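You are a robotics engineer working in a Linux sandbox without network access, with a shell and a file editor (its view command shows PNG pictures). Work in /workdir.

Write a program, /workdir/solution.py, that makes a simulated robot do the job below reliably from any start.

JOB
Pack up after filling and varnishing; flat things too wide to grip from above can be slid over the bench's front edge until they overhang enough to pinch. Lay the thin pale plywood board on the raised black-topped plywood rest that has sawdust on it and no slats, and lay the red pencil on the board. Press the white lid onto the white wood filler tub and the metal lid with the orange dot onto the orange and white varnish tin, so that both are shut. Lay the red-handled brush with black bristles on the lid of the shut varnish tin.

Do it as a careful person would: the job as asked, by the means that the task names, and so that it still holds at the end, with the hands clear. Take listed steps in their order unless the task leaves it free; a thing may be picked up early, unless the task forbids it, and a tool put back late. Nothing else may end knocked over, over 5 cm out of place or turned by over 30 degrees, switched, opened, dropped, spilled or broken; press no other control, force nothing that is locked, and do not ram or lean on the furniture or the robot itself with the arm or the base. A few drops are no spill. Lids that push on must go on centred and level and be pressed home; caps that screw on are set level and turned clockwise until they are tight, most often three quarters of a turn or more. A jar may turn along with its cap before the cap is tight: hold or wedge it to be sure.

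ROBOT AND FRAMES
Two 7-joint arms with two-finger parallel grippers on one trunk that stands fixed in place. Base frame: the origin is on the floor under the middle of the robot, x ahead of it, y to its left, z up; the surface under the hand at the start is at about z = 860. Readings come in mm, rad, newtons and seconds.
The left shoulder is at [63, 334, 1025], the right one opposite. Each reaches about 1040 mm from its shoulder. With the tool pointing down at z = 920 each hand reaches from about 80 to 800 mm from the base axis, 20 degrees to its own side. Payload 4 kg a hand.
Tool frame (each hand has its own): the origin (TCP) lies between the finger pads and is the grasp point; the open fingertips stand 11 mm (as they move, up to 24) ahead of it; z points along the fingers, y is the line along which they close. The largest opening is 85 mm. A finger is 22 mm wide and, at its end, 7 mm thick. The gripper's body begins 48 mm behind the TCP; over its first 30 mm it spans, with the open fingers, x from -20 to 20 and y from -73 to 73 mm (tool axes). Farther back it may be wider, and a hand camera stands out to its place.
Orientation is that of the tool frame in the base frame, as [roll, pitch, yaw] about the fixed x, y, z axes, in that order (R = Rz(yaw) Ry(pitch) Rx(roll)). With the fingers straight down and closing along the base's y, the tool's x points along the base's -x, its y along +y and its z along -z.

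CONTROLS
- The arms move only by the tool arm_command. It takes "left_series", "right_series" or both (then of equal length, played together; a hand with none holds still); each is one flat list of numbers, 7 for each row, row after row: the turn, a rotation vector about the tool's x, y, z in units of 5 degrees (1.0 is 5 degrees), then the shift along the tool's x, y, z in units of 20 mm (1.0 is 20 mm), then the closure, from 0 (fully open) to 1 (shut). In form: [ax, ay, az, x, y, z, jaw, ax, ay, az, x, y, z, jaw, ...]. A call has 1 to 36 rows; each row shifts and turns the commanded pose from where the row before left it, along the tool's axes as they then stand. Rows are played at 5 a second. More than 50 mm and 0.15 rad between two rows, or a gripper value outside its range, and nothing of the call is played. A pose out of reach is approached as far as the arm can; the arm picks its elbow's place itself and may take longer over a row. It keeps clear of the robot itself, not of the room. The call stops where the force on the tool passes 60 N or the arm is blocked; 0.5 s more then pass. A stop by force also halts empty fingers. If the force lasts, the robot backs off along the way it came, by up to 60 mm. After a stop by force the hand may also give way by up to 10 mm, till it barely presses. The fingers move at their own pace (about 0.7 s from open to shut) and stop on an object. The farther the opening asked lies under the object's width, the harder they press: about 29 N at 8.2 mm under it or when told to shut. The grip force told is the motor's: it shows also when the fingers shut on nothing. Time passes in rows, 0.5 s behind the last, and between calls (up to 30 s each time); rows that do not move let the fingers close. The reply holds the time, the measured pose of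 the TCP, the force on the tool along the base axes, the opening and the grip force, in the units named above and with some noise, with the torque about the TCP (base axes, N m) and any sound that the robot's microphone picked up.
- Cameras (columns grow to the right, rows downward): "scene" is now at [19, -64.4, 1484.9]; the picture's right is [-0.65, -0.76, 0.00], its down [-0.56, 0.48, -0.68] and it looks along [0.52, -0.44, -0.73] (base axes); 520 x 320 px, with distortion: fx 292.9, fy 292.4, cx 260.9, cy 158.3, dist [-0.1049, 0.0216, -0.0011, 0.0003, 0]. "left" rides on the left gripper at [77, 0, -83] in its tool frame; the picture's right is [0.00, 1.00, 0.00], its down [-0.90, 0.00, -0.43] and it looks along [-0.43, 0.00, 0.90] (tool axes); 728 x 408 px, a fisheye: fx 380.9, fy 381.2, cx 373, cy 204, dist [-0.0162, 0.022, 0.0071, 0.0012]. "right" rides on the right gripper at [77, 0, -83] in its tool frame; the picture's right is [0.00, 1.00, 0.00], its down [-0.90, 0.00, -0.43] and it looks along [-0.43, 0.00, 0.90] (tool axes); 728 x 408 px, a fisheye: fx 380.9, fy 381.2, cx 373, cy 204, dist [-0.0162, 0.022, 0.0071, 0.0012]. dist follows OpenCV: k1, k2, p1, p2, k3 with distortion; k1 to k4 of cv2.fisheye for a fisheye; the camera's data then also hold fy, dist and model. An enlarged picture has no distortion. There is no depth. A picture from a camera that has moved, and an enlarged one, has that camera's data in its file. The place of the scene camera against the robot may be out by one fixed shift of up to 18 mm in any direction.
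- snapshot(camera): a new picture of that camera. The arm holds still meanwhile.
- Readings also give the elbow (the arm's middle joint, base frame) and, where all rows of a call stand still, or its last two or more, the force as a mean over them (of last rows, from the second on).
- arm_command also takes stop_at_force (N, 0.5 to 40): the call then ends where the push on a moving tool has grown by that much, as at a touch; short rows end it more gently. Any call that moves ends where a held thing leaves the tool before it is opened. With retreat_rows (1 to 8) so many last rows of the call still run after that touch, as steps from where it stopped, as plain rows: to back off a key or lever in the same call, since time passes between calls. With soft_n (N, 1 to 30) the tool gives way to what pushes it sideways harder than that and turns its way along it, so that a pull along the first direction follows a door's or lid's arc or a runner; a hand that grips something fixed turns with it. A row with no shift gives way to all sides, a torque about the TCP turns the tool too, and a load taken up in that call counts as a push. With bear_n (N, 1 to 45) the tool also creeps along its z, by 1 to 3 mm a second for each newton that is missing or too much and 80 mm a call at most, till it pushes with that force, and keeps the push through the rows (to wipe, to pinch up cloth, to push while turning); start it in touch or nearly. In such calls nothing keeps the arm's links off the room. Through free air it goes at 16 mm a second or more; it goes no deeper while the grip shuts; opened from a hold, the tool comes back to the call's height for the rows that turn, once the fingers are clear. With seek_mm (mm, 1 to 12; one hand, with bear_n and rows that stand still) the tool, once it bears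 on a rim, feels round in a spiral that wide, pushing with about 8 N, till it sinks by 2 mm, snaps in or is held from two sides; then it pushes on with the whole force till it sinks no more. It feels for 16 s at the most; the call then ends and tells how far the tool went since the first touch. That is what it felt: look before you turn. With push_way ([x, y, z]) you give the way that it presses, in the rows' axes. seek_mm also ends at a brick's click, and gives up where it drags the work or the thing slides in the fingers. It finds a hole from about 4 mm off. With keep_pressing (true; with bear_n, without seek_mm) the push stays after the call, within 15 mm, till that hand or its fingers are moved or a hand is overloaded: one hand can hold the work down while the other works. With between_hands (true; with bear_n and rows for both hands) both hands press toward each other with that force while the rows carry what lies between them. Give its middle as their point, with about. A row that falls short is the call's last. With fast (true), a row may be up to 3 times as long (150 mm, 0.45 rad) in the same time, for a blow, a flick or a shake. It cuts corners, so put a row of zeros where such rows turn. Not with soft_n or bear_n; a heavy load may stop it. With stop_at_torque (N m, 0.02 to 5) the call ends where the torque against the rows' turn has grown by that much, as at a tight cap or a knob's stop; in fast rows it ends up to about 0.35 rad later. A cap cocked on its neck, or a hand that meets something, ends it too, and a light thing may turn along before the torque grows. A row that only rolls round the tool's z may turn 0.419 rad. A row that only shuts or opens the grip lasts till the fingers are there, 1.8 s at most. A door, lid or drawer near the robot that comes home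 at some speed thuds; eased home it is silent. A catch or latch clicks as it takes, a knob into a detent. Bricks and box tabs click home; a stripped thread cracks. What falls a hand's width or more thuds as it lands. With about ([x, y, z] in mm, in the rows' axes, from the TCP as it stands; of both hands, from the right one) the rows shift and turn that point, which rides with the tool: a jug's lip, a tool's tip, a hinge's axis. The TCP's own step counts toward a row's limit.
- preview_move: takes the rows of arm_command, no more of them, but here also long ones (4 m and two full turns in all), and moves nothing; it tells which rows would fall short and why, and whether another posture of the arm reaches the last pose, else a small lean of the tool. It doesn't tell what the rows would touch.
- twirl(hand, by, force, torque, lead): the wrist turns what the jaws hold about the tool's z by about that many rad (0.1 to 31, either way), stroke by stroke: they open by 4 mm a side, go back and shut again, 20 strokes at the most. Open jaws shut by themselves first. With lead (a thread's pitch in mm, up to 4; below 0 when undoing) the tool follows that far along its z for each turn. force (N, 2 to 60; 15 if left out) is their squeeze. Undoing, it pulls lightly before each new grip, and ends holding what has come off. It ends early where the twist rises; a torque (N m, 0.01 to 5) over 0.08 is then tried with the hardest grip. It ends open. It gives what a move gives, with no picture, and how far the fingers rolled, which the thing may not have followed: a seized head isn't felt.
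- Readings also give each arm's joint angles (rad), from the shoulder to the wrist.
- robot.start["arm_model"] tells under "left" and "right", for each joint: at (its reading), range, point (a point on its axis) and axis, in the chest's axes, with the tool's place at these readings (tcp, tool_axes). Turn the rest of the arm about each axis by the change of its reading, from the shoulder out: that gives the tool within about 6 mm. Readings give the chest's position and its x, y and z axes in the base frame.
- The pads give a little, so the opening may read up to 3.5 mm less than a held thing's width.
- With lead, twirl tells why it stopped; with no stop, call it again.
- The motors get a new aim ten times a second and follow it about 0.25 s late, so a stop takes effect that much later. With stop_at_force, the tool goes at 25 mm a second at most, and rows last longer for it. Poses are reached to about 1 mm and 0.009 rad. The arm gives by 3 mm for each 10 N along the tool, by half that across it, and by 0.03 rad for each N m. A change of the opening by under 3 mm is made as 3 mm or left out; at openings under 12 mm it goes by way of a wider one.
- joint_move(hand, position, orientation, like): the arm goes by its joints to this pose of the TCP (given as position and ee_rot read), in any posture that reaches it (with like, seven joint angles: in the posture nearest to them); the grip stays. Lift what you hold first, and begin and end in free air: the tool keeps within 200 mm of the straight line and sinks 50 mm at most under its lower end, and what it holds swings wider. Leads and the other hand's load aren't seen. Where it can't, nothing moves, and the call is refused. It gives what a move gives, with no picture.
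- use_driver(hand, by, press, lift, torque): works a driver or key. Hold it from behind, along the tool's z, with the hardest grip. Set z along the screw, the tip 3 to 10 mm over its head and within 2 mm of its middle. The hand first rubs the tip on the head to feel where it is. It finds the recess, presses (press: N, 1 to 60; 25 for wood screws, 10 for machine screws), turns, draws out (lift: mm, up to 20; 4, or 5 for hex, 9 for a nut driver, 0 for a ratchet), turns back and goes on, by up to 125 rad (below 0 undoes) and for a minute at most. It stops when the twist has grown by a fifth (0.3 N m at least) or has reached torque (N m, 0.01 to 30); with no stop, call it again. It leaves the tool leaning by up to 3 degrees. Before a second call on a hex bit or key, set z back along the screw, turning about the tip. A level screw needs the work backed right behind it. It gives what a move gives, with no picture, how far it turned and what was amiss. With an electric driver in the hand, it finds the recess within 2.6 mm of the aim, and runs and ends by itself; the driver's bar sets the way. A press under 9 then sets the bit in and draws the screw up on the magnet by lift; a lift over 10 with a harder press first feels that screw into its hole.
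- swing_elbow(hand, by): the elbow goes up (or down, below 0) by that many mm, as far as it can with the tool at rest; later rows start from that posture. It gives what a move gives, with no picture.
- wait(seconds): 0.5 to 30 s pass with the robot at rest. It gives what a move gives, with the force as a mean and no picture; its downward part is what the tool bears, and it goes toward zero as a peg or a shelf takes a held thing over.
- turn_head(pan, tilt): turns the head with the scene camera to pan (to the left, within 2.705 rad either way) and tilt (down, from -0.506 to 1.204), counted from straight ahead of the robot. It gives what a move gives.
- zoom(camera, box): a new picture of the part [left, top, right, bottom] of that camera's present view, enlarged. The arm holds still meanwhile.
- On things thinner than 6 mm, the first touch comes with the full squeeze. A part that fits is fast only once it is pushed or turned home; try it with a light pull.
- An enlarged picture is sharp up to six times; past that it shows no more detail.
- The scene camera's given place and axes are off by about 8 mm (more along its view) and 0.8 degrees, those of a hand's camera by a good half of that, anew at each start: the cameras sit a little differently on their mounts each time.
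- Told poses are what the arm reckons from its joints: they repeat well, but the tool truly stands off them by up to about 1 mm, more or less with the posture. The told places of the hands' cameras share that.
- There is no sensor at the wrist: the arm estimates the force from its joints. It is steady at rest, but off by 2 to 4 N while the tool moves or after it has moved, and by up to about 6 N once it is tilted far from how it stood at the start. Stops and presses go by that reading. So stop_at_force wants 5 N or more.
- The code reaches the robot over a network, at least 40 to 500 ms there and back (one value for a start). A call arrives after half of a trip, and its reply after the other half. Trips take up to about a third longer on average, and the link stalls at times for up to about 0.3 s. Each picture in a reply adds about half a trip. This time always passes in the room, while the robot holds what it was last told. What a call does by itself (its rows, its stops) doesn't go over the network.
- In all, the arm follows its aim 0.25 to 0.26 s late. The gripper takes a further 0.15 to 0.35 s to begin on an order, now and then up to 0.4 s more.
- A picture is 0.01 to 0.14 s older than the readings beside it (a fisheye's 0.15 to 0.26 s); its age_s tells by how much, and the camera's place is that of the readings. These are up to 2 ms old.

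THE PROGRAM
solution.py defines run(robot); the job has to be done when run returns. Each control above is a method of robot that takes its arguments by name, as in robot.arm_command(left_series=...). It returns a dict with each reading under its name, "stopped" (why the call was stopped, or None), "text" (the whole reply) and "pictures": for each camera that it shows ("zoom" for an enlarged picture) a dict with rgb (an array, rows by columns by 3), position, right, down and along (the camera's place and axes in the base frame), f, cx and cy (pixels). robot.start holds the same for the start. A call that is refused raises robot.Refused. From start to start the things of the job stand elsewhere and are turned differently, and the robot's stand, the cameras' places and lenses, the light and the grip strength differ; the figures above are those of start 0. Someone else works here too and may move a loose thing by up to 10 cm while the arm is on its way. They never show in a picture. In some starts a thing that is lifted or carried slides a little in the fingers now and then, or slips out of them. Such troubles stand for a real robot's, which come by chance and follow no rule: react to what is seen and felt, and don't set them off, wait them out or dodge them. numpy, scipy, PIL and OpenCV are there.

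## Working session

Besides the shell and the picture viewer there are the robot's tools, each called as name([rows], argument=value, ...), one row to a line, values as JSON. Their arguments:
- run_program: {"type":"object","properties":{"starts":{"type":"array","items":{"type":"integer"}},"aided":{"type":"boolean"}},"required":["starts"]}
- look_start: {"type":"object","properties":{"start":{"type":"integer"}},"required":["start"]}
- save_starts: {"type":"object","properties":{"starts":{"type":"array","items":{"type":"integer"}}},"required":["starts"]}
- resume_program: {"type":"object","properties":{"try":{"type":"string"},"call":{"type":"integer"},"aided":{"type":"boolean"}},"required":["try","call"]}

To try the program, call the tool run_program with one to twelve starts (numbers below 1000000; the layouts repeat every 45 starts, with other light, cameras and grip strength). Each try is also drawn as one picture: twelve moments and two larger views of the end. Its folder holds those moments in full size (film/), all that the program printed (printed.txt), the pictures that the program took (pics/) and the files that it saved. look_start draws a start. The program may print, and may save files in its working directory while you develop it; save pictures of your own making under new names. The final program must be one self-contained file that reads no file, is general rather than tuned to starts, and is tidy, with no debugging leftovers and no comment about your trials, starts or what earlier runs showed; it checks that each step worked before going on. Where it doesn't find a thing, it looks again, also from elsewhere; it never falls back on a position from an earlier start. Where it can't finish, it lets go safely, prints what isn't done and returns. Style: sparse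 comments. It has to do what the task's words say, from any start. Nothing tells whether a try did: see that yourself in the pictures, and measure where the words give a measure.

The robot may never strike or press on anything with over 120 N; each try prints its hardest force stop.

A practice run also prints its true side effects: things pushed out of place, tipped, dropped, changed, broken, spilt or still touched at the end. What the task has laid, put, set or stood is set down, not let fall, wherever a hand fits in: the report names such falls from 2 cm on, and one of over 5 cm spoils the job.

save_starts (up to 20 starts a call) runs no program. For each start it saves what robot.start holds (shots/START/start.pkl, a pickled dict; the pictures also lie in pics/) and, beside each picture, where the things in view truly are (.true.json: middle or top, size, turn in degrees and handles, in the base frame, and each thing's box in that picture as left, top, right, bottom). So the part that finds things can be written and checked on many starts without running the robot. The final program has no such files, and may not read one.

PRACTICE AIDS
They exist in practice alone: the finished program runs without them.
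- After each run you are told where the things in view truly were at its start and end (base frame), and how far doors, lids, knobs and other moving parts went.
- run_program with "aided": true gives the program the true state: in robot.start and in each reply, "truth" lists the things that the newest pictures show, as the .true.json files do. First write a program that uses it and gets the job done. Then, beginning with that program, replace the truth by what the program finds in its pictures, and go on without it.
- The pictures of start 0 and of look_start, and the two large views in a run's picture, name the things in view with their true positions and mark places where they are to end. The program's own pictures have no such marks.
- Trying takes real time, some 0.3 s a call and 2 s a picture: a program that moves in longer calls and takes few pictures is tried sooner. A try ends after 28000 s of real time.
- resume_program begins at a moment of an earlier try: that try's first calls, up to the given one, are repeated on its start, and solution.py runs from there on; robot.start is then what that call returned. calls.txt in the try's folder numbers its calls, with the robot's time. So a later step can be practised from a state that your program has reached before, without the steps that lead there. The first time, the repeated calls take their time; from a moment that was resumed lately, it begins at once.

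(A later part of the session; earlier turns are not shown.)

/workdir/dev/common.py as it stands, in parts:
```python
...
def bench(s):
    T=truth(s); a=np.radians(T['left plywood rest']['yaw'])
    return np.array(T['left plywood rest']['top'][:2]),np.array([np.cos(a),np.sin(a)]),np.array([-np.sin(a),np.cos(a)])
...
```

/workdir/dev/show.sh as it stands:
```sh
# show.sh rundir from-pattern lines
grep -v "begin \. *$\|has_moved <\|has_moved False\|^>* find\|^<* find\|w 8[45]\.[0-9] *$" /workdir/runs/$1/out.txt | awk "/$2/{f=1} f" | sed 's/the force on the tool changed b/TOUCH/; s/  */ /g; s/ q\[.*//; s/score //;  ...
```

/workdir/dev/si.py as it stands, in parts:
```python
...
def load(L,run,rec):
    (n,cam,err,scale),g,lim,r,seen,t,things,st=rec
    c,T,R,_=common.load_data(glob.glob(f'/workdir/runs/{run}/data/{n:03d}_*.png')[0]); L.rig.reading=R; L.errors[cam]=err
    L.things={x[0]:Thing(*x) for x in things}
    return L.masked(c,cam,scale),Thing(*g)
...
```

```bash
cd /workdir && for d in runs/*; do f=$d/out.txt; [ -f $f ] || f=$d/printed.txt; grep -H -A14 "drag \[<\(metal\|white\) lid [-0-9. ]* z9[67]" $f 2>/dev/null | grep -v "SEE\|has_moved\|begin \. *$\|LIKE" | sed 's/the force on the tool changed b/TOUCH/; s/  */ /g; s/ q\[.*//; s/runs.//; s/.out.txt//' | head -12 | cut -c1-150; done; for r in 014 015 016; do ls runs/${r}_start3; tail -20 runs/${r}_start3/printed.txt | cut -c1-200; done
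```

```text
020_start46:>> drag [<white lid 771.9 -164.5 -15 z968> <white lid 761.9 -162.2 -15 z968>]
020_start46- 309 523s a r [ 779. -165.3 1074. ] F [ 1.1 -0.8 1.6] w 29.9 
020_start46-<<< begin (right cost 0.86 z[ 0.5 0.1 -0.9]
020_start46- 310 524s a r [ 779.2 -165.5 1019.3] F [0.5 1.1 1.8] w 29.9 
020_start46- 312 530s a r [ 779.6 -164.7 1002.4] F [1.1 0.2 2.7] w 29.9 stop=5.0 TOUCH 
020_start46- 314 532s a r [ 766.8 -163. 1002.2] F [5.3 0.3 7.9] w 30.4 bear=9.0 
020_start46- TRUE tub 763 -164 917 113 0
020_start46- TRUE white lid 762 -164 972 -103 0
--
020_start46:>> drag [<white lid 774.2 -162.7 -15 z968> <white lid 765.7 -161.0 -15 z968>]
020_start46- 561 915s a r [ 781.1 -163.4 1073.7] F [0.6 0.5 0.8] w 30.4 
020_start46-<<< begin (right cost 0.68 z[ 0.5 0.1 -0.9]
020_start47:>> drag [<metal lid 725.1 -452.5 0 z977> <metal lid 720.3 -448.8 0 z977>]
020_start47- 449 818s a r [ 738.5 -453. 1076.3] F [ 0.2 0.7 -1. ] w 30.4 
020_start47-<<< begin (right cost 0.44 z[ 0.3 -0.1 -1. ]
020_start47- 450 819s a r [ 738.3 -453.4 1022.6] F [ 0. 0.1 -0.4] w 30.4 
020_start47- 452 824s a r [ 738.4 -452.9 1007.7] F [0.7 1.2 0.8] w 30.4 stop=5.0 TOUCH 
020_start47- 454 826s a r [ 732.4 -449.3 1007.5] F [ 4.6 -2.5 8. ] w 30.4 bear=9.0 
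020_start47- TRUE tin 725 -451 918 -167 0
020_start47- TRUE metal lid 725 -451 979 -87 0
--
020_start47:>> drag [<metal lid 723.8 -452.0 0 z977> <metal lid 719.1 -447.8 0 z977>]
020_start47- 485 872s a r [ 737.7 -452.4 1077. ] F [ 0.2 0.2 -1.2] w 29.7 
020_start47-<<< begin (right cost 0.44 z[ 0.3 -0.1 -1. ]
021_start48:>> drag [<metal lid 661.6 248.1 0 z977> <metal lid 660.1 208.6 0 z977>]
021_start48- 531 913s a l [ 671.9 248.6 1074.1] F [-0.1 -0.3 -1.2] w 30.5 
021_start48-<<< begin (left cost 0.62 z[ 0. 0. -1.]
021_start48- 532 914s a l [ 671.2 248.3 1020.1] F [-1. 0.2 0.4] w 30.5 
021_start48- 535 916s a l [ 671.8 247.2 1073.7] F [ 0.4 -0.1 -2.4] w 30.5 
021_start48-!! drag Moved the metal lid is no longer where it was seen
021_start48-! shut Moved the metal lid is no longer where it was seen
021_start48-> let_go
021_start48-> refresh
calls.txt
film
film.png
pics
printed.txt
solution.py
665.1 [ 669.4 -237.1  983.5] [ 0.2 -0.4 -0.1] [([768.0, -247.0, 918.0], 0), ([741.0, -244.0, 979.0], 0)] None 
667.4 [ 687.8 -238.4  983.9] [-1.9 -0.5 -0.8] [([768.0, -247.0, 918.0], 0), ([743.0, -245.0, 979.0], 0)] None 
668.7 [ 697.4 -239.5  983.5] [-1.3 -2.1 -0.2] [([768.0, -247.0, 918.0], 0), ([752.0, -246.0, 979.0], 0)] None 
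669.7 [ 702.5 -240.3  983.8] [-1.  -2.9 -1.7] [([768.0, -247.0, 918.0], 0), ([757.0, -247.0, 979.0], 0)] None 
670.7 [ 706.7 -240.9  983.1] [-0.9 -2.9 -0.6] [([768.0, -247.0, 918.0], 0), ([762.0, -248.0, 979.0], 0)] None 
671.4 [ 709.8 -240.7  983.4] [-0.6 -1.1 -0.6] [([768.0, -247.0, 918.0], 0), ([764.0, -247.0, 979.0], 0)] None 
672.4 [ 711.8 -241.8  983.9] [ 0.1  1.4 -2. ] [([782.0, -263.0, 941.0], 49), ([836.0, -327.0, 991.0], 34)] None 
673.3 [ 714.5 -241.8  983.8] [-0.3  0.5 -2.3] [([787.0, -199.0, 923.0], 99), ([946.0, -323.0, 862.0], 180)] None 
674.1 [ 716.7 -242.   982.9] [-0.1  0.1 -1.2] [([801.0, -274.0, 917.0], 94), ([946.0, -323.0, 862.0], 180)] None 
calls.txt
film
film.png
pics
printed.txt
solution.py
666.8 [ 669.4 -237.1  983.7] [ 0.2 -0.3  0. ] [([768.0, -247.0, 918.0], -163.0, 0), ([741.0, -244.0, 979.0], -75.0, 0)] None 
670.5 [ 707.3 -241.   983.4] [-0.7 -2.7  0.7] [([768.0, -247.0, 918.0], -163.0, 0), ([750.0, -246.0, 979.0], -76.0, 0)] None 
671.5 [ 711.6 -241.7  983.4] [-0.7 -0.7  0.6] [([768.0, -247.0, 918.0], -163.0, 0), ([755.0, -247.0, 979.0], -76.0, 0)] None 
672.5 [ 716.8 -242.4  983.1] [-0.9  1.6 -1.3] [([768.0, -247.0, 918.0], -163.0, 0), ([760.0, -248.0, 979.0], -75.0, 0)] None 
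673.3 [ 719.  -242.2  984.5] [-0.9  0.3 -1.2] [([768.0, -247.0, 918.0], -163.0, 0), ([762.0, -247.0, 979.0], -75.0, 0)] None 
674.0 [ 720.2 -242.9  983.9] [-1.6 -0.4 -0.7] [([768.0, -247.0, 918.0], -163.0, 0), ([763.0, -248.0, 979.0], -75.0, 0)] None 
675.0 [ 722.2 -242.7  984.2] [-1.7 -1.   0.3] [([768.0, -247.0, 918.0], -163.0, 0), ([765.0, -248.0, 979.0], -75.0, 0)] None 
675.8 [ 722.6 -242.3  983. ] [-8.8  0.3  1.9] [([784.0, -201.0, 926.0], -174.0, 9), ([829.0, -198.0, 1018.0], -82.0, 41)] None 
[([791.0, -200.0, 924.0], -163.0, 2), ([856.0, -136.0, 952.0], -53.0, 45)]
[([792.0, -205.0, 922.0], -164.0, 2), ([856.0, -144.0, 959.0], -62.0, 49)]
[([790.0, -205.0, 920.0], -166.0, 2), ([849.0, -151.0, 950.0], -46.0, 50)]
[([792.0, -203.0, 920.0], -166.0, 2), ([845.0, -145.0, 949.0], -26.0, 60)]
[([791.0, -204.0, 920.0], -166.0, 2), ([831.0, -137.0, 941.0], -31.0, 60)]
calls.txt
film
film.png
pics
printed.txt
solution.py
turned [-0. -1. -1.] [799.0, -177.0, 920.0] 1 lid [-51. -51.  -7.] rel 90.0 72  
```

```bash
cd /workdir && cat src/d_see.py src/b_world.py
```

```text
CAMERA = np.array([77., 0., -83.])
MOUNT_PLAY = np.array([3., 3., 6., 0.006, 0.006, 0.006])
EDGING = 3.5


def ramp(x, zero, one):
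    return np.clip((x - zero) / (one - zero), 0, 1)


class Picture:
    """A picture with its camera's geometry."""

    def __init__(self, data, error, scale=1.):
        self.rgb = cv2.resize(np.asarray(data['rgb'], np.uint8), None, fx=scale, fy=scale, interpolation=cv2.INTER_AREA)
        self.size, self.model, self.dist = np.array(self.rgb.shape[1::-1]), data.get('model'), np.array(data.get('dist', [0.] * 5))
        self.focal = np.array([data['f'], data.get('fy', data['f'])]) * scale
        self.centre = (np.array([data['cx'], data['cy']]) + 0.5) * scale - 0.5
        self.told = np.array(data['position'], float), np.array([data[key] for key in ('right', 'down', 'along')], float).T
        self.open = np.ones(self.rgb.shape[:2], np.uint8)
        self.correct(error)

    def correct(self, error):
        """Allows for the camera's error on its mount: a shift and a turn in its own axes."""
        self.position = self.told[0] + self.told[1] @ error[:3]
        self.axes = self.told[1] @ spin(unit(error[3:]), norm(error[3:]))

    def pixels(self, points):
        d = (points - self.position) @ self.axes
        if self.model == 'fisheye':
            angle = np.arctan2(norm(d[..., :2]), d[..., 2])
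            xy = unit(d[..., :2]) * (angle * np.polyval([*self.dist[::-1], 1], angle ** 2))[..., None]
        else:
            xy = np.clip(d[..., :2] / np.maximum(d[..., 2:], 1e-3), -4, 4)
            r2, tilt = norm(xy)[..., None] ** 2, self.dist[[3, 2]]
            xy = xy * (np.polyval([*self.dist[[4, 1, 0]], 1], r2) + 2 * (xy @ tilt)[..., None]) + tilt * r2
        return xy * self.focal + self.centre

    def sights(self, pixels):
        """The pixels' lines of sight in the camera's axes."""
        undo = cv2.fisheye.undistortPoints if self.model == 'fisheye' else cv2.undistortPoints
        return unit(at(undo(((pixels - self.centre) / self.focal)[:, None], IDENTITY, self.dist)[:, 0], 1.))

    def ground(self, sights, z):
        """Where lines of sight come down to a height."""
        rays = sights @ self.axes.T
        return self.position[:2] + rays[..., :2] * ((z - self.position[2]) / np.minimum(rays[..., 2], -0.01))[..., None]

    def sample(self, layer, pixels):
        flat = np.float32(pixels).reshape(-1, pixels.shape[-2], 2)
        return cv2.remap(layer, flat, None, cv2.INTER_LINEAR).reshape(pixels.shape[:-1] + layer.shape[2:])

    def cover(self, mask, points):
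        if ((points - self.position) @ self.axes[:, 2]).min() > 0:
            cv2.fillConvexPoly(mask, cv2.convexHull(np.int32(self.pixels(points))), 0)

    def cover_balls(self, centres, radii):
        for centre, radius in zip(centres, radii):
            across = np.linalg.svd((centre - self.position)[None])[2][1:]
            self.cover(self.open, centre + radius * heading(np.arange(12) * np.pi / 6) @ across)

    def clear_at(self, z, solids):
        """Where the view is free down to this height."""
        mask = self.open.copy()
        for solid in solids:
            if solid.top > z + 3:
                self.cover(mask, np.vstack([at(solid.outline(), max(z, solid.base)), at(solid.outline(), solid.top)]))
        return mask

    def colours(self):
        hue, strength, light = cv2.split(cv2.cvtColor(cv2.GaussianBlur(np.float32(self.rgb) / 255, (0, 0), 0.6), cv2.COLOR_RGB2HSV))
        hue = (hue + 180) % 360 - 180
        return {'red': ramp(np.abs(hue), 21, 13) * ramp(strength, 0.24, 0.42) * ramp(light, 0.2, 0.3),
                'orange': ramp(np.abs(hue - 36), 24, 16) * ramp(strength, 0.3, 0.45) * ramp(light, 0.2, 0.35),
                'wood': ramp(np.abs(hue - 40), 24, 16) * ramp(strength, 0.06, 0.14) * ramp(light, 0.45, 0.6),
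                'olive': ramp(np.abs(hue - 45), 28, 18) * ramp(strength, 0.12, 0.2) * ramp(strength, 0.65, 0.5),
                'white': ramp(strength, 0.24, 0.14) * ramp(light, 0.4, 0.6),
                'grey': ramp(strength, 0.36, 0.24) * ramp(light, 0.75, 0.6),
                'dark': ramp(light, 0.62, 0.48)}

    def edges(self):
        """At three scales: how clearly an edge runs which way (as a doubled angle), and how near its crest is."""
        fields, image = [], np.float32(self.rgb)
        for blur in (0.8, 1.6, 3.2):
            dy, dx = np.gradient(cv2.GaussianBlur(image, (0, 0), blur * 0.8), axis=(0, 1))
            tensor = np.dstack([(dx * dx - dy * dy).mean(2), (2 * dx * dy).mean(2), (dx * dx + dy * dy).mean(2)])
            slope, smooth = np.sqrt(tensor[..., 2]), cv2.GaussianBlur(tensor, (0, 0), blur)
            crest = slope / (cv2.dilate(slope, np.ones((int(4 * blur) * 2 + 1,) * 2)) + 1.5 / blur)
            fields.append(np.dstack([smooth[..., :2] / (smooth[..., 2:] + (1.2 / blur) ** 2), crest]))
        return fields


def ring(radius, far, near, count=32):
    """Edge points: x, y, the outward bearing, and the height at which the edge shows on the far and on the near side."""
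    return [(*radius * heading(a), a, far, near) for a in (np.arange(count) + 0.5) * 2 * np.pi / count]


def traced(corners, far, near, spacing):
    """Edge points along a line that runs clockwise round a thing."""
    corners = np.array(corners, float)
    return [(x, y, bearing(perp(b - a)), far, near) for a, b in zip(corners, corners[1:])
            for x, y in np.linspace(a, b, 2 * max(1, round(norm(b - a) / spacing)) + 1)[1::2]]


def mirrored(*side):
    return [(x, y * s, outward * s, far, near) for x, y, outward, far, near in traced(*side) for s in (1, -1)]


def spots(xs, ys, z):
    return [(x, y, z) for x in xs for y in ys]


def rounds(radii, z):
    return [(x, y, z) for radius in radii for x, y, *_ in ring(radius, z, z, 8)]


UNSEEN = -1.
EDGES = {
    'board': mirrored([(-135, 0), (-135, 70), (135, 70), (135, 0)], 9, 0, 16) + mirrored([(-135, 0), (-135, 70), (135, 70), (135, 0)], UNSEEN, 9, 32),
    'pencil': mirrored([(-70, 3.8), (70, 3.8)], 4, 4, 12),
    'brush': mirrored([(-88, 0), (-84, 9), (-62, 12), (-32, 9), (-18, 10.5), (2, 17.5), (14, 19.5), (88, 20), (88, 0)], 10, 4, 10),
    'tub': ring(39.3, 113, 113) + ring(32.5, UNSEEN, 0, 20),
    'tin': ring(52.5, 117, 117) + ring(47, 117, 117, 16) + ring(52, UNSEEN, 0, 20) + ring(52.5, UNSEEN, 111, 14),
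    'white lid': ring(42.7, 9, 0, 40),
    'metal lid': ring(49.5, 3, 1) + ring(42.5, 3, 3, 12) + ring(16, 3, 3, 16),
    'sawdust rest': traced(RESTS['sawdust rest'], 110, 110, 20),
    'slat rest': traced(((-60, -135), *RESTS['slat rest'][1:4], (-150, 117)), 110, 110, 12),
}
# The radius of a pot's wall at its foot and at its rim.
WALLS = {'tub': (34., 39.7), 'tin': (53., 53.)}
# A colour, whether it has to show, how much that counts, and where.
PATCHES = {
    'board': [('wood', True, 1., spots((-115, -60, 0, 60, 115), (-52, 0, 52), 9))],
    'pencil': [('red', True, 1., spots(np.linspace(-66, 66, 23), [0], 4)), ('red', False, 1., spots((-50, -25, 0, 25, 50), (-11, 11), 4)),
               ('red', False, 0.3, spots((-77, -73, 73, 77), [0], 4))],
    'brush': [('red', True, 1., spots((-70, -55, -40, -25, -10, 7), (-5, 5), 10)), ('dark', True, 0.9, spots((51, 65, 80), (-12, 0, 12), 10))],
    'tub': [('white', True, 0.6, rounds([37], 113)), ('olive', True, 0.6, rounds([10], 75))],
    'tin': [('orange', True, 0.7, rounds([28], 95))],
    'white lid': [('white', True, 1., rounds([8], 9)), ('white', True, 0.8, rounds([22, 33], 9))],
    'metal lid': [('orange', True, 0.3, rounds([8], 3)), ('orange', False, 0.5, rounds([28], 3))],
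    'sawdust rest': [('grey', True, 0.9, spots((-170, -130, 90, 150), (-50, 0, 50), 110) + spots((-70, 0, 50), (-100, -65), 110)),
                     ('dark', False, 0.5, spots((-25, 5), (20, 50), 110))],
    'slat rest': [('grey', True, 0.9, spots((-205, -185), (-40, 20, 80), 110)), ('wood', True, 0.6, spots((-110, -80), (-50, -10, 30), 170))],
}


def match(picture, mask, thing, poses, scale, sharp=False):
    """For each pose (x, y, yaw): how well the picture shows the thing there, and what share of its edges is in view."""
    edges, xy = np.array(EDGES[thing.kind]), poses[:, None, :2]
    to_camera, above = picture.position[:2] - xy, picture.position[2] - thing.base
    yaw = poses[:, 2:] if thing.long else bearing(to_camera)
    axes = heading(yaw + [0, np.pi / 2])

    def placed(local):
        return at(xy + local[:, :2] @ axes, thing.base + local[:, 2])

    points, outward = placed(edges), heading(yaw + edges[:, 2])
    heights = np.where(((picture.position - points)[..., :2] * outward).sum(2) > 0.08 * above, edges[:, 4], edges[:, 3])
    points, along, shown = at(points, thing.base + heights), at(perp(outward), 0.), heights != UNSEEN
    if thing.kind in WALLS:
        side = np.arccos(min(1, thing.radius / norm(to_camera).mean()))
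        wall = placed(np.array([(*np.interp(t, [0, 1], WALLS[thing.kind]) * heading(s), t * thing.height)
                                for t in np.linspace(0.1, 0.85, 7) for s in (side, -side)]))
        points, along = np.hstack([points, wall]), np.hstack([along, 0 * wall + EZ])
        shown = np.hstack([shown, np.repeat(norm(to_camera) > thing.radius + 0.15 * above, 14, 1)])
    pixels = picture.pixels(points)
    found, clear = picture.sample(picture.edges[scale], pixels), picture.sample(mask, pixels) * shown
    fit = -(found[..., :2] * heading(2 * bearing(picture.pixels(points + along) - pixels))).sum(2)
    score = (np.maximum(fit, 0) ** 2 * found[..., 2] ** sharp * clear).sum(1) / (clear.sum(1) + 3)
    for colour, wanted, weight, where in PATCHES[thing.kind]:
        pixels = picture.pixels(placed(np.array(where)))
        seen = picture.sample(mask, pixels) * (norm(to_camera) * (thing.height - where[0][2]) < 25 * (above - thing.height))
        wrong = np.abs(picture.sample(picture.colours[colour], pixels) - wanted)
        score *= 1 - weight * (wrong * seen).sum(1) / (seen.sum(1) + 0.1)
    return score, clear.sum(1) / shown.sum(1)


def pose_grid(places, yaws):
    return np.column_stack([np.repeat(places, len(yaws), 0), np.tile(yaws, len(places))])


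def locate(picture, mask, guess, reach, swing=np.pi, allowed=None):
    """The best place for a thing within reach of a guess, at the guess's height, with its score and its share in view."""
    def best_of(poses, step):
        scale = int(np.clip(np.log2(step * picture.focal[0] / norm(guess.middle - picture.position)), 0, 2))
        chunks = [match(picture, mask, guess, poses[k:k + 4000], scale, step < 3) for k in range(0, len(poses), 4000)]
        score, share = np.hstack(chunks)
        return score * ramp(share, 0.15, 0.45)

    size = guess.long + guess.radius
    step = 6. if guess.wide else 4.
    places = np.stack(np.meshgrid(*[step * np.arange(-(reach // step), reach // step + 1)] * 2), -1).reshape(-1, 2)
    places = guess.xy + places[norm(places) <= reach]
    if allowed:
        places = places[allowed(places)]
    if guess.long and swing > 1:
        pixels = picture.pixels(at(places, guess.middle[2]))[:, None]
        tinted = picture.sample(picture.colours[PATCHES[guess.kind][0][0]], pixels)[:, 0] > 0.4
        places = places[tinted | (norm(places - guess.xy) < 12)]
    if len(places) == 0:
        return 0., 0., guess
    swing = min(swing, np.pi if guess.kind == 'brush' else np.pi / 2) * (guess.long > 0)
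    poses = pose_grid(places, guess.yaw + np.linspace(-swing, swing, 2 * int(swing * size / step / 1.5) + 1))
    scores, results = best_of(poses, step), []
    for _ in range(3 if reach > 20 else 1):
        pose = poses[scores.argmax()]
        scores[norm(poses[:, :2] - pose[:2]) < 10] = 0
        for fine in step / 2 ** np.arange(1, 5):
            near = np.arange(-2, 3) * fine
            tried = pose + pose_grid(np.array(spots(near, near, 0))[:, :2], near / size if guess.long else [0])
            pose = tried[best_of(tried, fine).argmax()]
        scale = int(picture.focal[0] > 1.3 * norm(guess.middle - picture.position))
        score, share = np.ravel(match(picture, mask, guess, pose[None], scale))
        results.append((score * ramp(share, 0.15, 0.45), share, guess.moved(pose[:2], pose[2])))
    return max(results, key=lambda result: result[0])


def front_edge(pictures, guess, swing, reach):
    """The line near the guess where the light bench top meets its dark edging, and over what length it shows."""
    u, v = np.meshgrid(np.arange(-700, 701, 10.), np.arange(-reach - 700 * swing, reach + 700 * swing))
    drop, seen = 0., 0.
    for picture in pictures:
        pixels = picture.pixels(at(guess.xy(u, v), BENCH_Z))
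        light = picture.sample(np.float32(picture.rgb).mean(2), pixels)
        inside, clear = ndimage.maximum_filter1d(light, 15, 0), picture.sample(cv2.erode(picture.open, None, borderValue=0, iterations=4), pixels)
        drop += ndimage.gaussian_filter1d(light, 1.5, 0, order=1) / (inside + 1) * ramp(inside, 70, 130) * clear
        seen += clear
    drop, slopes = np.sqrt(ramp(drop / np.maximum(seen, 1), 0.005, 0.15)), np.arange(-swing, swing, max(swing / 200, 0.001))
    rows = np.arange(2 * reach)[:, None] + 700 * swing
    lengths = np.array([10 * ndimage.map_coordinates(drop, np.broadcast_arrays(rows + slope * u[0], range(u.shape[1])), order=1).sum(1)
                        for slope in slopes])
    best, row = np.unravel_index(lengths.argmax(), lengths.shape)
    turn = np.arctan(slopes[best])
    return lengths.max(), Edge(guess.yaw + turn, (guess.offset + row - reach) * np.cos(turn) - EDGING)


def mount_error(pictures, misses, play=1.):
    """The error of a camera on its mount that makes the misses, a list of arrays of offsets, smallest."""
    def weighted(error, limit):
        for picture in pictures:
            picture.correct(error)
        return np.concatenate([(5 * d.T / np.sqrt((1 + (norm(d) / limit) ** 2) * (len(d) + 20))).ravel() for d in misses()]
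                              + [error / MOUNT_PLAY / play])

    error = np.zeros(6)
    for limit in (15., 5., 2.):
        error = least_squares(weighted, error, x_scale=MOUNT_PLAY, args=[limit * play]).x
    weighted(error, 1.)
    return error


def self_calibrate(pictures):
    """The error of a hand's camera under which its lines of sight to the same details meet on the bench or the rests."""
    sift, matcher, found, pairs = cv2.SIFT_create(1500, contrastThreshold=0.015), cv2.BFMatcher(), [], []
    for picture in pictures:
        marks, codes = sift.detectAndCompute(cv2.cvtColor(picture.rgb, cv2.COLOR_RGB2GRAY), cv2.erode(picture.open, np.ones((15, 15))))
        if len(marks) > 20:
            found.append((picture, picture.sights(np.array([mark.pt for mark in marks]) - 0.25), codes))
    for (one, sights, codes), (two, other_sights, other_codes) in itertools.combinations(found, 2):
        same = [a for a, b in matcher.knnMatch(codes, other_codes, 2) if a.distance < 0.8 * b.distance]
        pairs.append((one, sights[[m.queryIdx for m in same]], two, other_sights[[m.trainIdx for m in same]]))
    return mount_error(pictures, lambda: [one.ground(a, z) - two.ground(b, z) for one, a, two, b in pairs for z in (BENCH_Z, REST_Z)])


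class Trouble(Exception):
    """A step did not go as it should."""


class Slipped(Trouble):
    """The held thing left the fingers."""


class Moved(Trouble):
    def __init__(self, kind):
        super().__init__(f'the {kind} is no longer where it was seen')


class OutOfReach(Trouble):
    """Neither arm can make the move."""


# Half length and half width of the straight part, rounding radius and height, in mm.
SHAPES = {
    'board': (135., 70., 0., 9.),
    'pencil': (82., 0., 4., 8.),
    'brush': (70., 0., 18., 13.),
    'tub': (0., 0., 40., 113.),
    'tin': (0., 0., 53., 117.),
    'white lid': (0., 0., 44., 9.5),
    'metal lid': (0., 0., 52.5, 3.5),
    'sawdust rest': (200., 135., 0., 110.),
    'slat rest': (228., 135., 0., 110.),
}
# The corners of the rests' tops, clockwise, with x along the bench.
RESTS = {'sawdust rest': ((-197, -135), (-197, 60), (-125, 130), (188, 113), (209, 0), (209, -30), (88, -135), (-197, -135)),
         'slat rest': ((228, -135), (-144, -135), (-227, -50), (-214, 115), (228, 127))}
# Room kept free of the arms, from the sawdust rest's right end and the bench's edge: u0, u1, v0, v1, height.
CLUTTER = ((-1100, -425, 0, 900, 240), (-1100, -190, 295, 900, 290), (-210, -25, 270, 900, 90), (-90, -40, 230, 280, 122),
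           (-2000, 2000, 530, 900, 80), (-2000, 2000, 620, 900, 1200))
KINDS = ('brush', 'pencil', 'white lid', 'metal lid', 'tub', 'tin', 'board')
LID_OF = {'tub': 'white lid', 'tin': 'metal lid'}
REST_Z = BENCH_Z + 110
SQUARE = np.array([(a / 6, b / 3) for a in range(-6, 7) for b in range(-3, 4) if abs(a) == 6 or abs(b) == 3])


def beyond(a, b):
    """The distance from a corner's inside, given the distances beyond its two sides."""
    return np.sqrt(np.maximum(a, 0) ** 2 + np.maximum(b, 0) ** 2) + np.minimum(np.maximum(a, b), 0)


class Thing:
    """An upright thing of the job, standing on a surface at the height base."""

    def __init__(self, kind, xy, yaw=0., base=BENCH_Z):
        self.kind, self.xy, self.yaw, self.base = kind, np.array(xy[:2], float), float(yaw), float(base)
        self.long, self.wide, self.radius, self.height = SHAPES[kind]
        self.top = self.base + self.height
        self.middle = at(self.xy, self.base + self.height / 2)
        self.axis, self.across = self.axes = heading(self.yaw + np.array([0, np.pi / 2]))

    def moved(self, xy=None, yaw=None, base=None):
        return Thing(self.kind, self.xy if xy is None else xy, self.yaw if yaw is None else yaw,
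                     self.base if base is None else base)

    def flat_distance(self, xy):
        d = xy - self.xy
        if self.long == 0:
            return norm(d) - self.radius
        return beyond(np.abs(d @ self.axis) - self.long, np.abs(d @ self.across) - self.wide) - self.radius

    def outline(self):
        if self.long == 0:
            return self.xy + self.radius * heading(np.arange(24) * np.pi / 12)
        a, b = self.long + self.radius, self.wide + self.radius
        return self.xy + SQUARE * [a, b] @ self.axes


class Block:
    """A convex upright prism."""

    def __init__(self, corners, top, base=0.):
        self.corners = cv2.convexHull(np.float32(corners))[:, 0].astype(float)
        self.top, self.base = top, base
        self.xy = np.array(cv2.minAreaRect(np.float32(corners))[0])
        self.normals = -perp(unit(np.roll(self.corners, -1, 0) - self.corners))
        self.offsets = (self.normals * self.corners).sum(1)

    def flat_distance(self, xy):
        return (self.normals @ xy.reshape(-1, 2).T - self.offsets[:, None]).max(0).reshape(xy.shape[:-1])

    def outline(self):
        return np.linspace(self.corners, np.roll(self.corners, 1, 0), 4, endpoint=False).reshape(-1, 2)


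def distance(points, solids):
    """How far each point is from the nearest solid, up to 120 mm."""
    nearest, xy, z = np.full(points.shape[:-1], 120.), points[..., :2].copy(), points[..., 2]
    for solid in solids:
        flat = solid.flat_distance(xy)
        if flat.min() < 120:
            nearest = np.minimum(nearest, beyond(flat, np.maximum(z - solid.top, solid.base - z)))
    return nearest


class Edge:
    """The bench's front edge; u runs along it to the right and v into the bench."""

    def __init__(self, yaw, offset):
        self.yaw, self.offset = yaw, offset
        self.inward = heading(yaw)
        self.right = -perp(self.inward)

    def u(self, xy):
        return xy[..., :2] @ self.right

    def v(self, xy):
        return xy[..., :2] @ self.inward - self.offset

    def xy(self, u, v):
        return np.multiply.outer(u, self.right) + np.multiply.outer(np.add(v, self.offset), self.inward)

    def block(self, u0, u1, v0, v1, top):
        return Block(self.xy([u0, u1, u1, u0], [v0, v0, v1, v1]), top)


def tip_length(opening):
    return np.interp(opening, [0, 20, 40, 60, 85], [24.3, 24.5, 22.9, 19.2, 11.3])


def hand_balls(opening):
    """The gripper and its cameras as balls (x, y, z, radius) in the tool frame."""
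    tip, half, share = tip_length(opening), opening / 2, opening / 85
    knuckle, root = np.array([26 + half, tip - 51]), np.array([55 + 7 * share, -63 - 24 * share])
    quarter = [(7.5, half + 3.5, tip - 3.5, 3.8), (4.5, half + 7, tip - 16, 7.5), (4.5, half + 7, tip - 31, 7.5),
               (11, half + 8, tip - 46, 8.5), (6, *knuckle, 9), (6, *(knuckle + root) / 2, 9), (6, *root, 9),
               (11, 12 + half / 2, -56, 9), (16, 16, -118, 15)]
    balls = [(x * a, y * b, z, r) for x, y, z, r in quarter for a in (1, -1) for b in (1, -1)]
    for s in (1, -1):
        balls += [(0, 20 * s, -88, 19), (-47, 9 * s, -93, 14), (-47, 9 * s, -108, 14), (66, 30 * s, -153, 18)]
    return np.array(balls + [(80, 0, -98, 21), (66, 0, -153, 18), (0, 0, -150, 38), (0, 0, -195, 38)])


def between(a, b, step, turn):
    """Poses from just after a up to b."""
    swing = Rotation.from_matrix(a[1].T @ b[1]).as_rotvec()
    count = max(1, int(np.ceil(max(norm(b[0] - a[0]) / step, norm(swing) / turn))))
    shares = np.arange(1, count + 1) / count
    turns = a[1] @ spin(unit(swing), norm(swing) * shares)
    return [(a[0] + (b[0] - a[0]) * s, rot) for s, rot in zip(shares, turns)]


def dense(poses, step=25., turn=0.12):
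    return poses[:1] + [pose for a, b in zip(poses, poses[1:]) for pose in between(a, b, step, turn)]


def shifted(pose, by):
    return pose[0] + by, pose[1]


def sweep_gap(poses, balls, solids):
    """The least clearance of balls that ride with the tool along these poses."""
    p, rot = (np.array(x) for x in zip(*dense(poses, 10., 0.06)))
    points = p[:, None] + balls[:, :3] @ rot.transpose(0, 2, 1)
    return (distance(points, solids) - balls[:, 3]).min()


def load_balls(thing, pose):
    points = (at(np.vstack([thing.outline(), thing.xy]), thing.middle[2]) - pose[0]) @ pose[1]
    return np.hstack([points, np.full((len(points), 1), thing.height / 2)])


def carried(pose, thing, goal):
    """Where the tool is once the thing it holds at this pose has been brought to the goal."""
    turn = spin(EZ, goal.yaw - thing.yaw)
    return goal.middle + turn @ (pose[0] - thing.middle), turn @ pose[1]
```

```bash
cd /workdir && tail -45 runs/016_start3/solution.py | cut -c1-200; ls dev; sed -n 395,423p runs/021_start48/calls.txt | cut -c1-120; grep SURVEY runs/021_start{48,50,82}/out.txt | cut -c1-420
```

```text
            try:
                self.travel(option.hand, option.posture, solids)
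            except Trouble:
                if self.reading['stopped']:
                    raise
                continue
            if self.reaches(option.hand, option.poses):
                self.grip(option.hand, opening)
                return option
        raise OutOfReach('no arm reaches there')

def run(robot):
    rig=Rig.__new__(Rig); rig.robot=robot; rig.reading=robot.start; rig.aim={h:rig.pose(h) for h in HANDS}; rig.opening={'left':85.,'right':52.5}; rig.heard=''
    h='right'
    def T():
        t={t['name']:t for t in rig.reading.get('truth',[])}
        return t['wood varnish tin'],t['lid']
    def show(tag):
        a,b=T()
        print(tag,np.round(rig.force(h)),a['centre'],a['tilt'],'lid',np.subtract(b['centre'],a['centre']),'rel',b['yaw']-a['yaw'],b['tilt'],(rig.reading['stopped'] or '')[:20],rig.heard)
        return b['tilt']>5
    robot.snapshot(camera=h)
    R=rig.aim[h][1]
    rig.play(h,[shifted(rig.aim[h],40*EZ)])
    for want in WANT:
        a,b=T(); rig.grip(h,40.)
        rig.play(h,[(at(b['centre'],1012),R)])
        rig.touch(h,-14*EZ)
        d=wrap(np.radians(want-(b['yaw']-a['yaw'])))
        rig.play(h,[(at(np.array(a['centre'])+[-15,0,0],rig.aim[h][0][2]),spin(EZ,d)@R)],3.,0.05,bear_n=4.)
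        rig.play(h,[shifted(rig.aim[h],15*EZ)]); rig.grip(h,52.5)
        if show('turned'): return
        a,b=T(); c=np.array(a['centre']); e=-R[:,0]*np.sign(-R[0,0])
        rig.play(h,[(at(c-85*e,1015),R),(at(c-85*e,984),R)],15.)
        rig.play(h,[(at(c-54.5*e,984),R)],2.5,stop_at_force=10.)
        if show('centred'): return
        a,b=T(); c=np.array(a['centre'])
        rig.play(h,[(at(c-70*e,984),R),(at(c-70*e,1020),R)],10.); rig.grip(h,1.)
        rig.play(h,[(at(c+[0,75,0],1020),R),(at(c+[0,75,0],1002.8),R)],15.)
        rig.play(h,[(at(c+[0,50,0],1002.8),R)],2.,stop_at_force=6.)
        if show('off'): return
        rig.play(h,[shifted(rig.aim[h],[0,5,20])])
        a,b=T()
        if norm(np.subtract(a['centre'],b['centre'])[:2])<4: return
WANT=[60,70,76,80,84,100,96,92,88]
__pycache__
build.sh
build_truth.sh
cal.pkl
cal.py
cal2.py
common.py
e2.py
e3.py
e4.py
e5.py
e6.py
e_fake.py
e_truth.py
ed.py
ev.pkl
ev.py
f_job_old.py
fake.py
fitdrift.py
kin0.py
last.sh
layouts.py
lib.py
map.py
mont.py
o1.py
prof.py
ref.pkl
ref.py
show.sh
si.py
sv.py
t1.py
t2.py
t3.py
t4.py
t5.py
view.py
x.py
z_log.py
z_run.py
395 683.9 s arm_command
396 685.7 s arm_command
397 691.2 s arm_command
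398 694.1 s joint_move
399 697.2 s joint_move
400 697.3 s preview_move
401 697.5 s zoom
402 697.7 s zoom
403 698.0 s zoom
404 701.3 s joint_move
405 704.1 s joint_move
406 704.9 s arm_command
407 712.6 s arm_command
408 714.2 s arm_command
409 715.9 s arm_command
410 717.7 s arm_command
411 718.8 s arm_command
412 721.2 s joint_move
413 723.5 s joint_move
414 723.7 s preview_move
415 725.4 s arm_command
416 725.5 s zoom
417 726.5 s arm_command
418 728.6 s arm_command
419 728.7 s zoom
420 733.1 s arm_command
421 734.7 s arm_command
422 735.8 s arm_command
423 738.1 s joint_move
runs/021_start48/out.txt:SURVEY -0.06650983558443202 324.78184737499896 [460.7 371.4] (np.float64(-168.89840674124403), np.float64(361.3683506911631)) {'scene': (array([  0.6,   2.3, -11. ]), array([-0.3,  0.8, -0.3])), 'right': (array([-1.3,  0.9,  3.9]), array([0.2, 0.2, 0.2])), 'left': (array([ 4.5, -2. ,  5.4]), array([-0.4,  0.1,  0.1]))}
runs/021_start50/out.txt:SURVEY 44.97721940162832 374.97079585532623 [128.7 589.5] (np.float64(-122.71165500238929), np.float64(414.59191308952063)) {'scene': (array([ -1.2,   2.1, -15.2]), array([ 0.3,  0.3, -0.1])), 'right': (array([-0.2,  1.7,  2.4]), array([-0.3, -0.1,  0.1])), 'left': (array([-0.7, -1.1, 11.4]), array([ 0.4,  0.2, -0.6]))}
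runs/021_start82/out.txt:SURVEY 0.22246923409818767 374.0490411260112 [505.7 323.7] (np.float64(-118.11966492618612), np.float64(415.5920950638359)) {'scene': (array([-0.7,  5.7, 12.3]), array([ 0.2,  0.1, -0.1])), 'right': (array([1.7, 3.9, 8.4]), array([ 0.2, -0.3,  0.1])), 'left': (array([0.4, 3.6, 3.8]), array([-0. ,  0.3, -0.8]))}
```

```bash
cd /workdir && cat src/a_kin.py | sed -n 1,75p; cat dev/si.py dev/sv.py dev/ed.py dev/build.sh; head -30 dev/lib.py
```

```text
import collections
import contextlib
import copy
import functools
import heapq
import itertools
import warnings

import cv2
import numpy as np
from scipy import ndimage
from scipy.optimize import least_squares
from scipy.spatial.transform import Rotation

HANDS = ('left', 'right')
BENCH_Z = 860.
EX, EY, EZ = IDENTITY = np.eye(3)
DOWN = np.diag([-1., 1., -1.])


def unit(v):
    v = np.asarray(v, float)
    return v / (norm(v)[..., None] + 1e-12)


def norm(v):
    return np.sqrt(np.einsum('...i,...i', v, v))


def wrap(a):
    return (a + np.pi) % (2 * np.pi) - np.pi


def heading(a):
    return np.stack([np.cos(a), np.sin(a)], -1)


def bearing(v):
    return np.arctan2(v[..., 1], v[..., 0])


def perp(v):
    return np.stack([-v[..., 1], v[..., 0]], -1)


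def at(xy, z):
    xy = np.asarray(xy, float)[..., :2]
    return np.concatenate([xy, np.broadcast_to(z, xy.shape[:-1])[..., None]], -1)


def spin(axis, angle):
    x, y, z = axis
    k = np.array([[0., -z, y], [z, 0., -x], [-y, x, 0.]])
    a = np.asarray(angle, float)[..., None, None]
    return IDENTITY + np.sin(a) * k + (1 - np.cos(a)) * (k @ k)


def turn_of(rot):
    """The rotation vector of a turn by less than half a circle."""
    sine = (rot[..., [2, 0, 1], [1, 2, 0]] - rot[..., [1, 2, 0], [2, 0, 1]]) / 2
    return unit(sine) * np.arctan2(norm(sine), (np.einsum('...ii', rot) - 1) / 2)[..., None]


def downward(yaw, lean=0.):
    """Fingers down; the camera side faces away from yaw, and lean tips the fingers toward yaw."""
    return spin(EZ, yaw) @ spin(EY, -lean) @ DOWN


def level(yaw, side):
    """Fingers pointing along yaw and closing vertically; side +1 has the camera on their left."""
    return spin(EZ, yaw) @ np.array([[0., 0., 1.], [side, 0., 0.], [0., side, 0.]])


class Chain:
    """Kinematics of one arm."""
# re-run logged sightings with the present matcher: si.py runglob
from lib import *
from multiprocessing import Pool
exec(open('/workdir/src/e_look.py').read())
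def records(run):
    f=open(f'/workdir/runs/{run}/sights.pkl','rb'); out=[]
    while True:
        try: out.append(pickle.load(f))
        except EOFError: return out
def lookout(run):
    n=int(run.split('start')[1])%45; L=Lookout(rig_for(run).robot); o,u,v=common.bench(n)
    L.raised=[Block(o+d*u+RESTS[k]@np.array([u,v]),970.) for k,d in zip(RESTS,(0,972))]+[Block(o+np.array([(825,-105),(1300,-105),(1300,125),(825,125)])@np.array([u,v]),1035.)]
    return L
def load(L,run,rec):
    (n,cam,err,scale),g,lim,r,seen,t,things,st=rec
    c,T,R,_=common.load_data(glob.glob(f'/workdir/runs/{run}/data/{n:03d}_*.png')[0]); L.rig.reading=R; L.errors[cam]=err
    L.things={x[0]:Thing(*x) for x in things}
    return L.masked(c,cam,scale),Thing(*g)
def context(rec):
    st=[s.split()[0] for s in rec[7]]; g=rec[1]
    c=st[-1][:9] if st[-1]!='has_moved' else 'm/'+st[-2][:7]
    return c+(f'{rec[2][0]:.0f}' if c=='take_aim' else ''),g[0]+'^'*int(g[3]>900),'head' if rec[0][1]=='scene' else 'hand'
def one(run):
    L=lookout(run); out=[]
    for rec in records(run):
        if rec[2][0]>200 or rec[5] is None or 'calibrate_head' in rec[7][-1]: continue
        p,g=load(L,run,rec); s,sh,x=L.locate(p,g,*rec[2]); t=g.moved(rec[5]['centre'])
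        n=L.locate(p,g,0.,0.)
        if 'find' not in rec[7][-1]: s,sh,x=n if n[0]>.8*s else (s,n[1],x)
        there=norm(t.xy-g.xy)<rec[2][0]+3 and abs(rec[5]['centre'][2]-g.middle[2])<15
        out.append((context(rec),there,s,sh,(apart(x.moved(yaw=t.yaw),t,p) if 'find' not in rec[7][-1] else norm(x.xy-t.xy)),f'{run[:3]}_{run[9:]}/{rec[0][0]}'))
    return out
if __name__=='__main__':
    runs=sorted(os.path.basename(d) for a in sys.argv[1:] for d in glob.glob(f'/workdir/runs/{a}*'))
    A=sum(Pool(2).map(one,runs),[])
    for key in sorted({a[0] for a in A}):
        B=[a for a in A if a[0]==key and a[1]]; C=[a for a in B if a[3]>.3]
        if not C: print(*key,len(B),'hidden'); continue
        X=np.array([a[2:5] for a in C])
        print(f"{' '.join(key):28} n{len(C)}/{len(B)} share {X[:,1].min():.2f} {np.median(X[:,1]):.2f} score {X[:,0].min():.2f} {np.median(X[:,0]):.2f} err {np.median(X[:,2]):.1f} {X[:,2].max():.1f}",C[X[:,0].argmin()][5] if X[:,0].min()<.45 else '',C[X[:,2].argmax()][5] if X[:,2].max()>4.5 else '')
    print('absent:',[(a[5],a[0][1],round(float(a[2]),2),round(float(a[3]),1)) for a in A if not a[1] and a[3]>.3])
# sv.py 020_46/272 ... -> /tmp/m.png (truth green, found red)
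from si import *
tiles=[]
for a in sys.argv[1:]:
    run,n=a.split('/'); run=run.replace('_','_start'); L=lookout(run); rec=[r for r in records(run) if r[0][0]==int(n)][0]
    p,g=load(L,run,rec); s,sh,x=L.locate(p,g,*rec[2]); mask=p.clear_at(g.top,L.raised+[t for k,t in L.things.items() if k!=g.kind])
    im=np.where(mask[...,None]>0,p.rgb,p.rgb//4*3+np.uint8([0,45,0])).copy()
    for t,col in ((g.moved(rec[5]['centre']) if rec[5] else g,(0,200,0)),(x,(255,0,0))):
        for q in p.pixels(at(t.outline(),t.top)): cv2.circle(im,tuple(np.int32(q)),1,col,-1)
    k=300/max(im.shape[:2]); im=cv2.resize(im,None,fx=k,fy=k,interpolation=cv2.INTER_AREA); T=np.zeros((300,300,3),np.uint8); T[:im.shape[0],:im.shape[1]]=im
    cv2.putText(T,f'{a} {s:.2f} {sh:.2f}',(3,14),0,.5,(0,0,255),1); tiles.append(T)
n=min(5,len(tiles)); tiles+=[0*tiles[0]]*(-len(tiles)%n)
cv2.imwrite('/tmp/m.png',np.vstack([np.hstack(tiles[i:i+n]) for i in range(0,len(tiles),n)])[:,:,::-1])
class F:
    def __init__(s,n): s.p=f'/workdir/{n}'; s.s=open(s.p).read()
    def rep(s,a,b,n=1):
        assert s.s.count(a)==n,(a,s.s.count(a)); s.s=s.s.replace(a,b); open(s.p,'w').write(s.s); return s
    def cut(s,a,b,new):
        i=s.s.index(a); j=s.s.index(b,i) if b else len(s.s); s.s=s.s[:i]+new+s.s[j:]; open(s.p,'w').write(s.s); return s
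cd /workdir; cat src/a_kin.py src/b_world.py src/c_rig.py src/d_see.py src/e_look.py src/f_job.py $1 > solution.py
import sys,os,pickle,time,glob
os.environ['OMP_NUM_THREADS']='1'; os.environ['OPENBLAS_NUM_THREADS']='1'
sys.path.insert(0,'/workdir/dev'); import common
for f in ('a_kin','b_world','c_rig','d_see'): exec(compile(open(f'/workdir/src/{f}.py').read(),f,'exec'))
np.set_printoptions(precision=1,suppress=True,linewidth=200); cv2.setNumThreads(1)
class R_: pass
def rig_for(run):
    r=R_(); r.start=pickle.load(open(f"/workdir/shots/{int(run.split('start')[1])%45}/start.pkl",'rb')); return Rig(r)
def pic(rig,c,R,err=np.zeros(6)):
    p=Picture(c,err); rig.reading=R
    for h in HANDS: p.cover_balls(*rig.shape(h))
    return p
def true_thing(k,t):
    b=t['foot_top_z'][0]
    return Thing(k,t['centre'],np.radians((t.get('yaw') or 0)+90*(k=='board')),b)
RUNS=sorted(os.path.basename(d) for d in glob.glob('/workdir/runs/018_*'))
```

```bash
cd /workdir && for s in 50 82; do echo == $s; awk '/centre_lid <metal/{f=1} f' runs/021_start$s/out.txt | awk '/^ *[0-9]+ [0-9]+s /{t=$2} /TRUE tin/{print t,$3,$4,$5,$6,$7}' | awk 'NR<12 || NR%6==0' | head -24 | tr '\n' '|'; echo; done; cd dev; python - <<'E'
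import common, json, numpy as np, glob
for n in range(45):
    o,u,v=common.bench(n)
    T={}
    for f in glob.glob(f'/workdir/shots/{n}/pics/*.true.json'):
        d=json.load(open(f)); d=d if isinstance(d,list) else d.get('things',d)
        for t in d: T[t['name']]=t
    t=T.get('wood varnish tin')
    if t and n in (0,1,2,3,5,6,8,11,16,17,19,22,37,12):
        c=np.array(t['centre'][:2])-o; print(n,'FAIL' if n in(3,5,37) else '',int(c@u),int(c@v),round(t['yaw']-np.degrees(np.arctan2(v[1],v[0]))), {k:x for k,x in t.items() if k not in('box','centre','name','yaw')} if n in (3,2) else '')
E
tail -12 /workdir/runs/016_start3/calls.txt
```

```text
== 50
844s 802 394 943 -9 13|846s 854 369 926 11 6|848s 891 387 927 105 3|848s 889 383 926 49 10|848s 890 379 928 164 12|848s 887 376 928 38 11|856s 889 375 928 165 12|857s 896 382 928 172 12|857s 891 383 928 30 12|857s 886 370 927 61 11|864s 892 385 928 -60 12|866s 900 388 927 -66 11|866s 891 389 927 -99 11|879s 912 379 928 -153 12|879s 900 375 928 -79 12|879s 905 357 928 120 12|879s 885 361 927 -126 11|879s 893 363 928 -121 12|879s 890 363 928 -1 11|879s 878 376 928 1 11|879s 888 394 927 122 11|879s 888 388 928 86 12|879s 904 384 928 -113 12|879s 890 372 928 -98 11|
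== 82
768s 855 -275 931 -164 15|770s 827 -252 930 55 1|771s 814 -199 924 -42 5|771s 806 -204 927 -150 9|771s 757 -190 927 -14 10|771s 758 -190 927 -135 10|778s 755 -184 927 -62 10|780s 757 -200 927 22 10|780s 749 -199 928 -134 11|780s 737 -179 927 -22 11|786s 735 -194 918 -33 0|
0  784 197 69 
1  620 209 -90 
2  731 264 -169 {'size': [106.0, 106.0, 117.0], 'tilt': 0, 'foot_top_z': [860.0, 977.0]}
3 FAIL 627 307 -163 {'size': [106.0, 106.0, 117.0], 'tilt': 0, 'foot_top_z': [860.0, 977.0]}
5 FAIL 576 251 -53 
6  716 248 122 
8  833 230 -97 
11  777 207 -82 
12  664 215 138 
16  625 150 13 
17  831 285 -1 
19  690 161 78 
22  754 285 -15 
37 FAIL 578 279 -156 
358 659.7 s preview_move
359 661.5 s arm_command
360 662.4 s arm_command
361 665.1 s arm_command
362 665.1 s snapshot
363 666.1 s arm_command
364 667.7 s arm_command
365 669.2 s arm_command
366 673.1 s arm_command
367 674.6 s arm_command
368 675.4 s arm_command
369 677.0 s arm_command
```

```bash
cd /workdir/dev && A=""; for r in 020_start46 020_start47 021_start45 021_start56 021_start67 021_start48 021_start50 021_start82; do n=$(grep "SEE.* r40 <tin" ../runs/$r/out.txt | head -1 | awk '{print $2}'); A="$A ${r/start/}/$n"; done; echo $A; python sv.py $A 021_50/393 021_82/407
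```

```text
020_46/81 020_47/91 021_45/75 021_56/91 021_67/89 021_48/91 021_50/83 021_82/89
```

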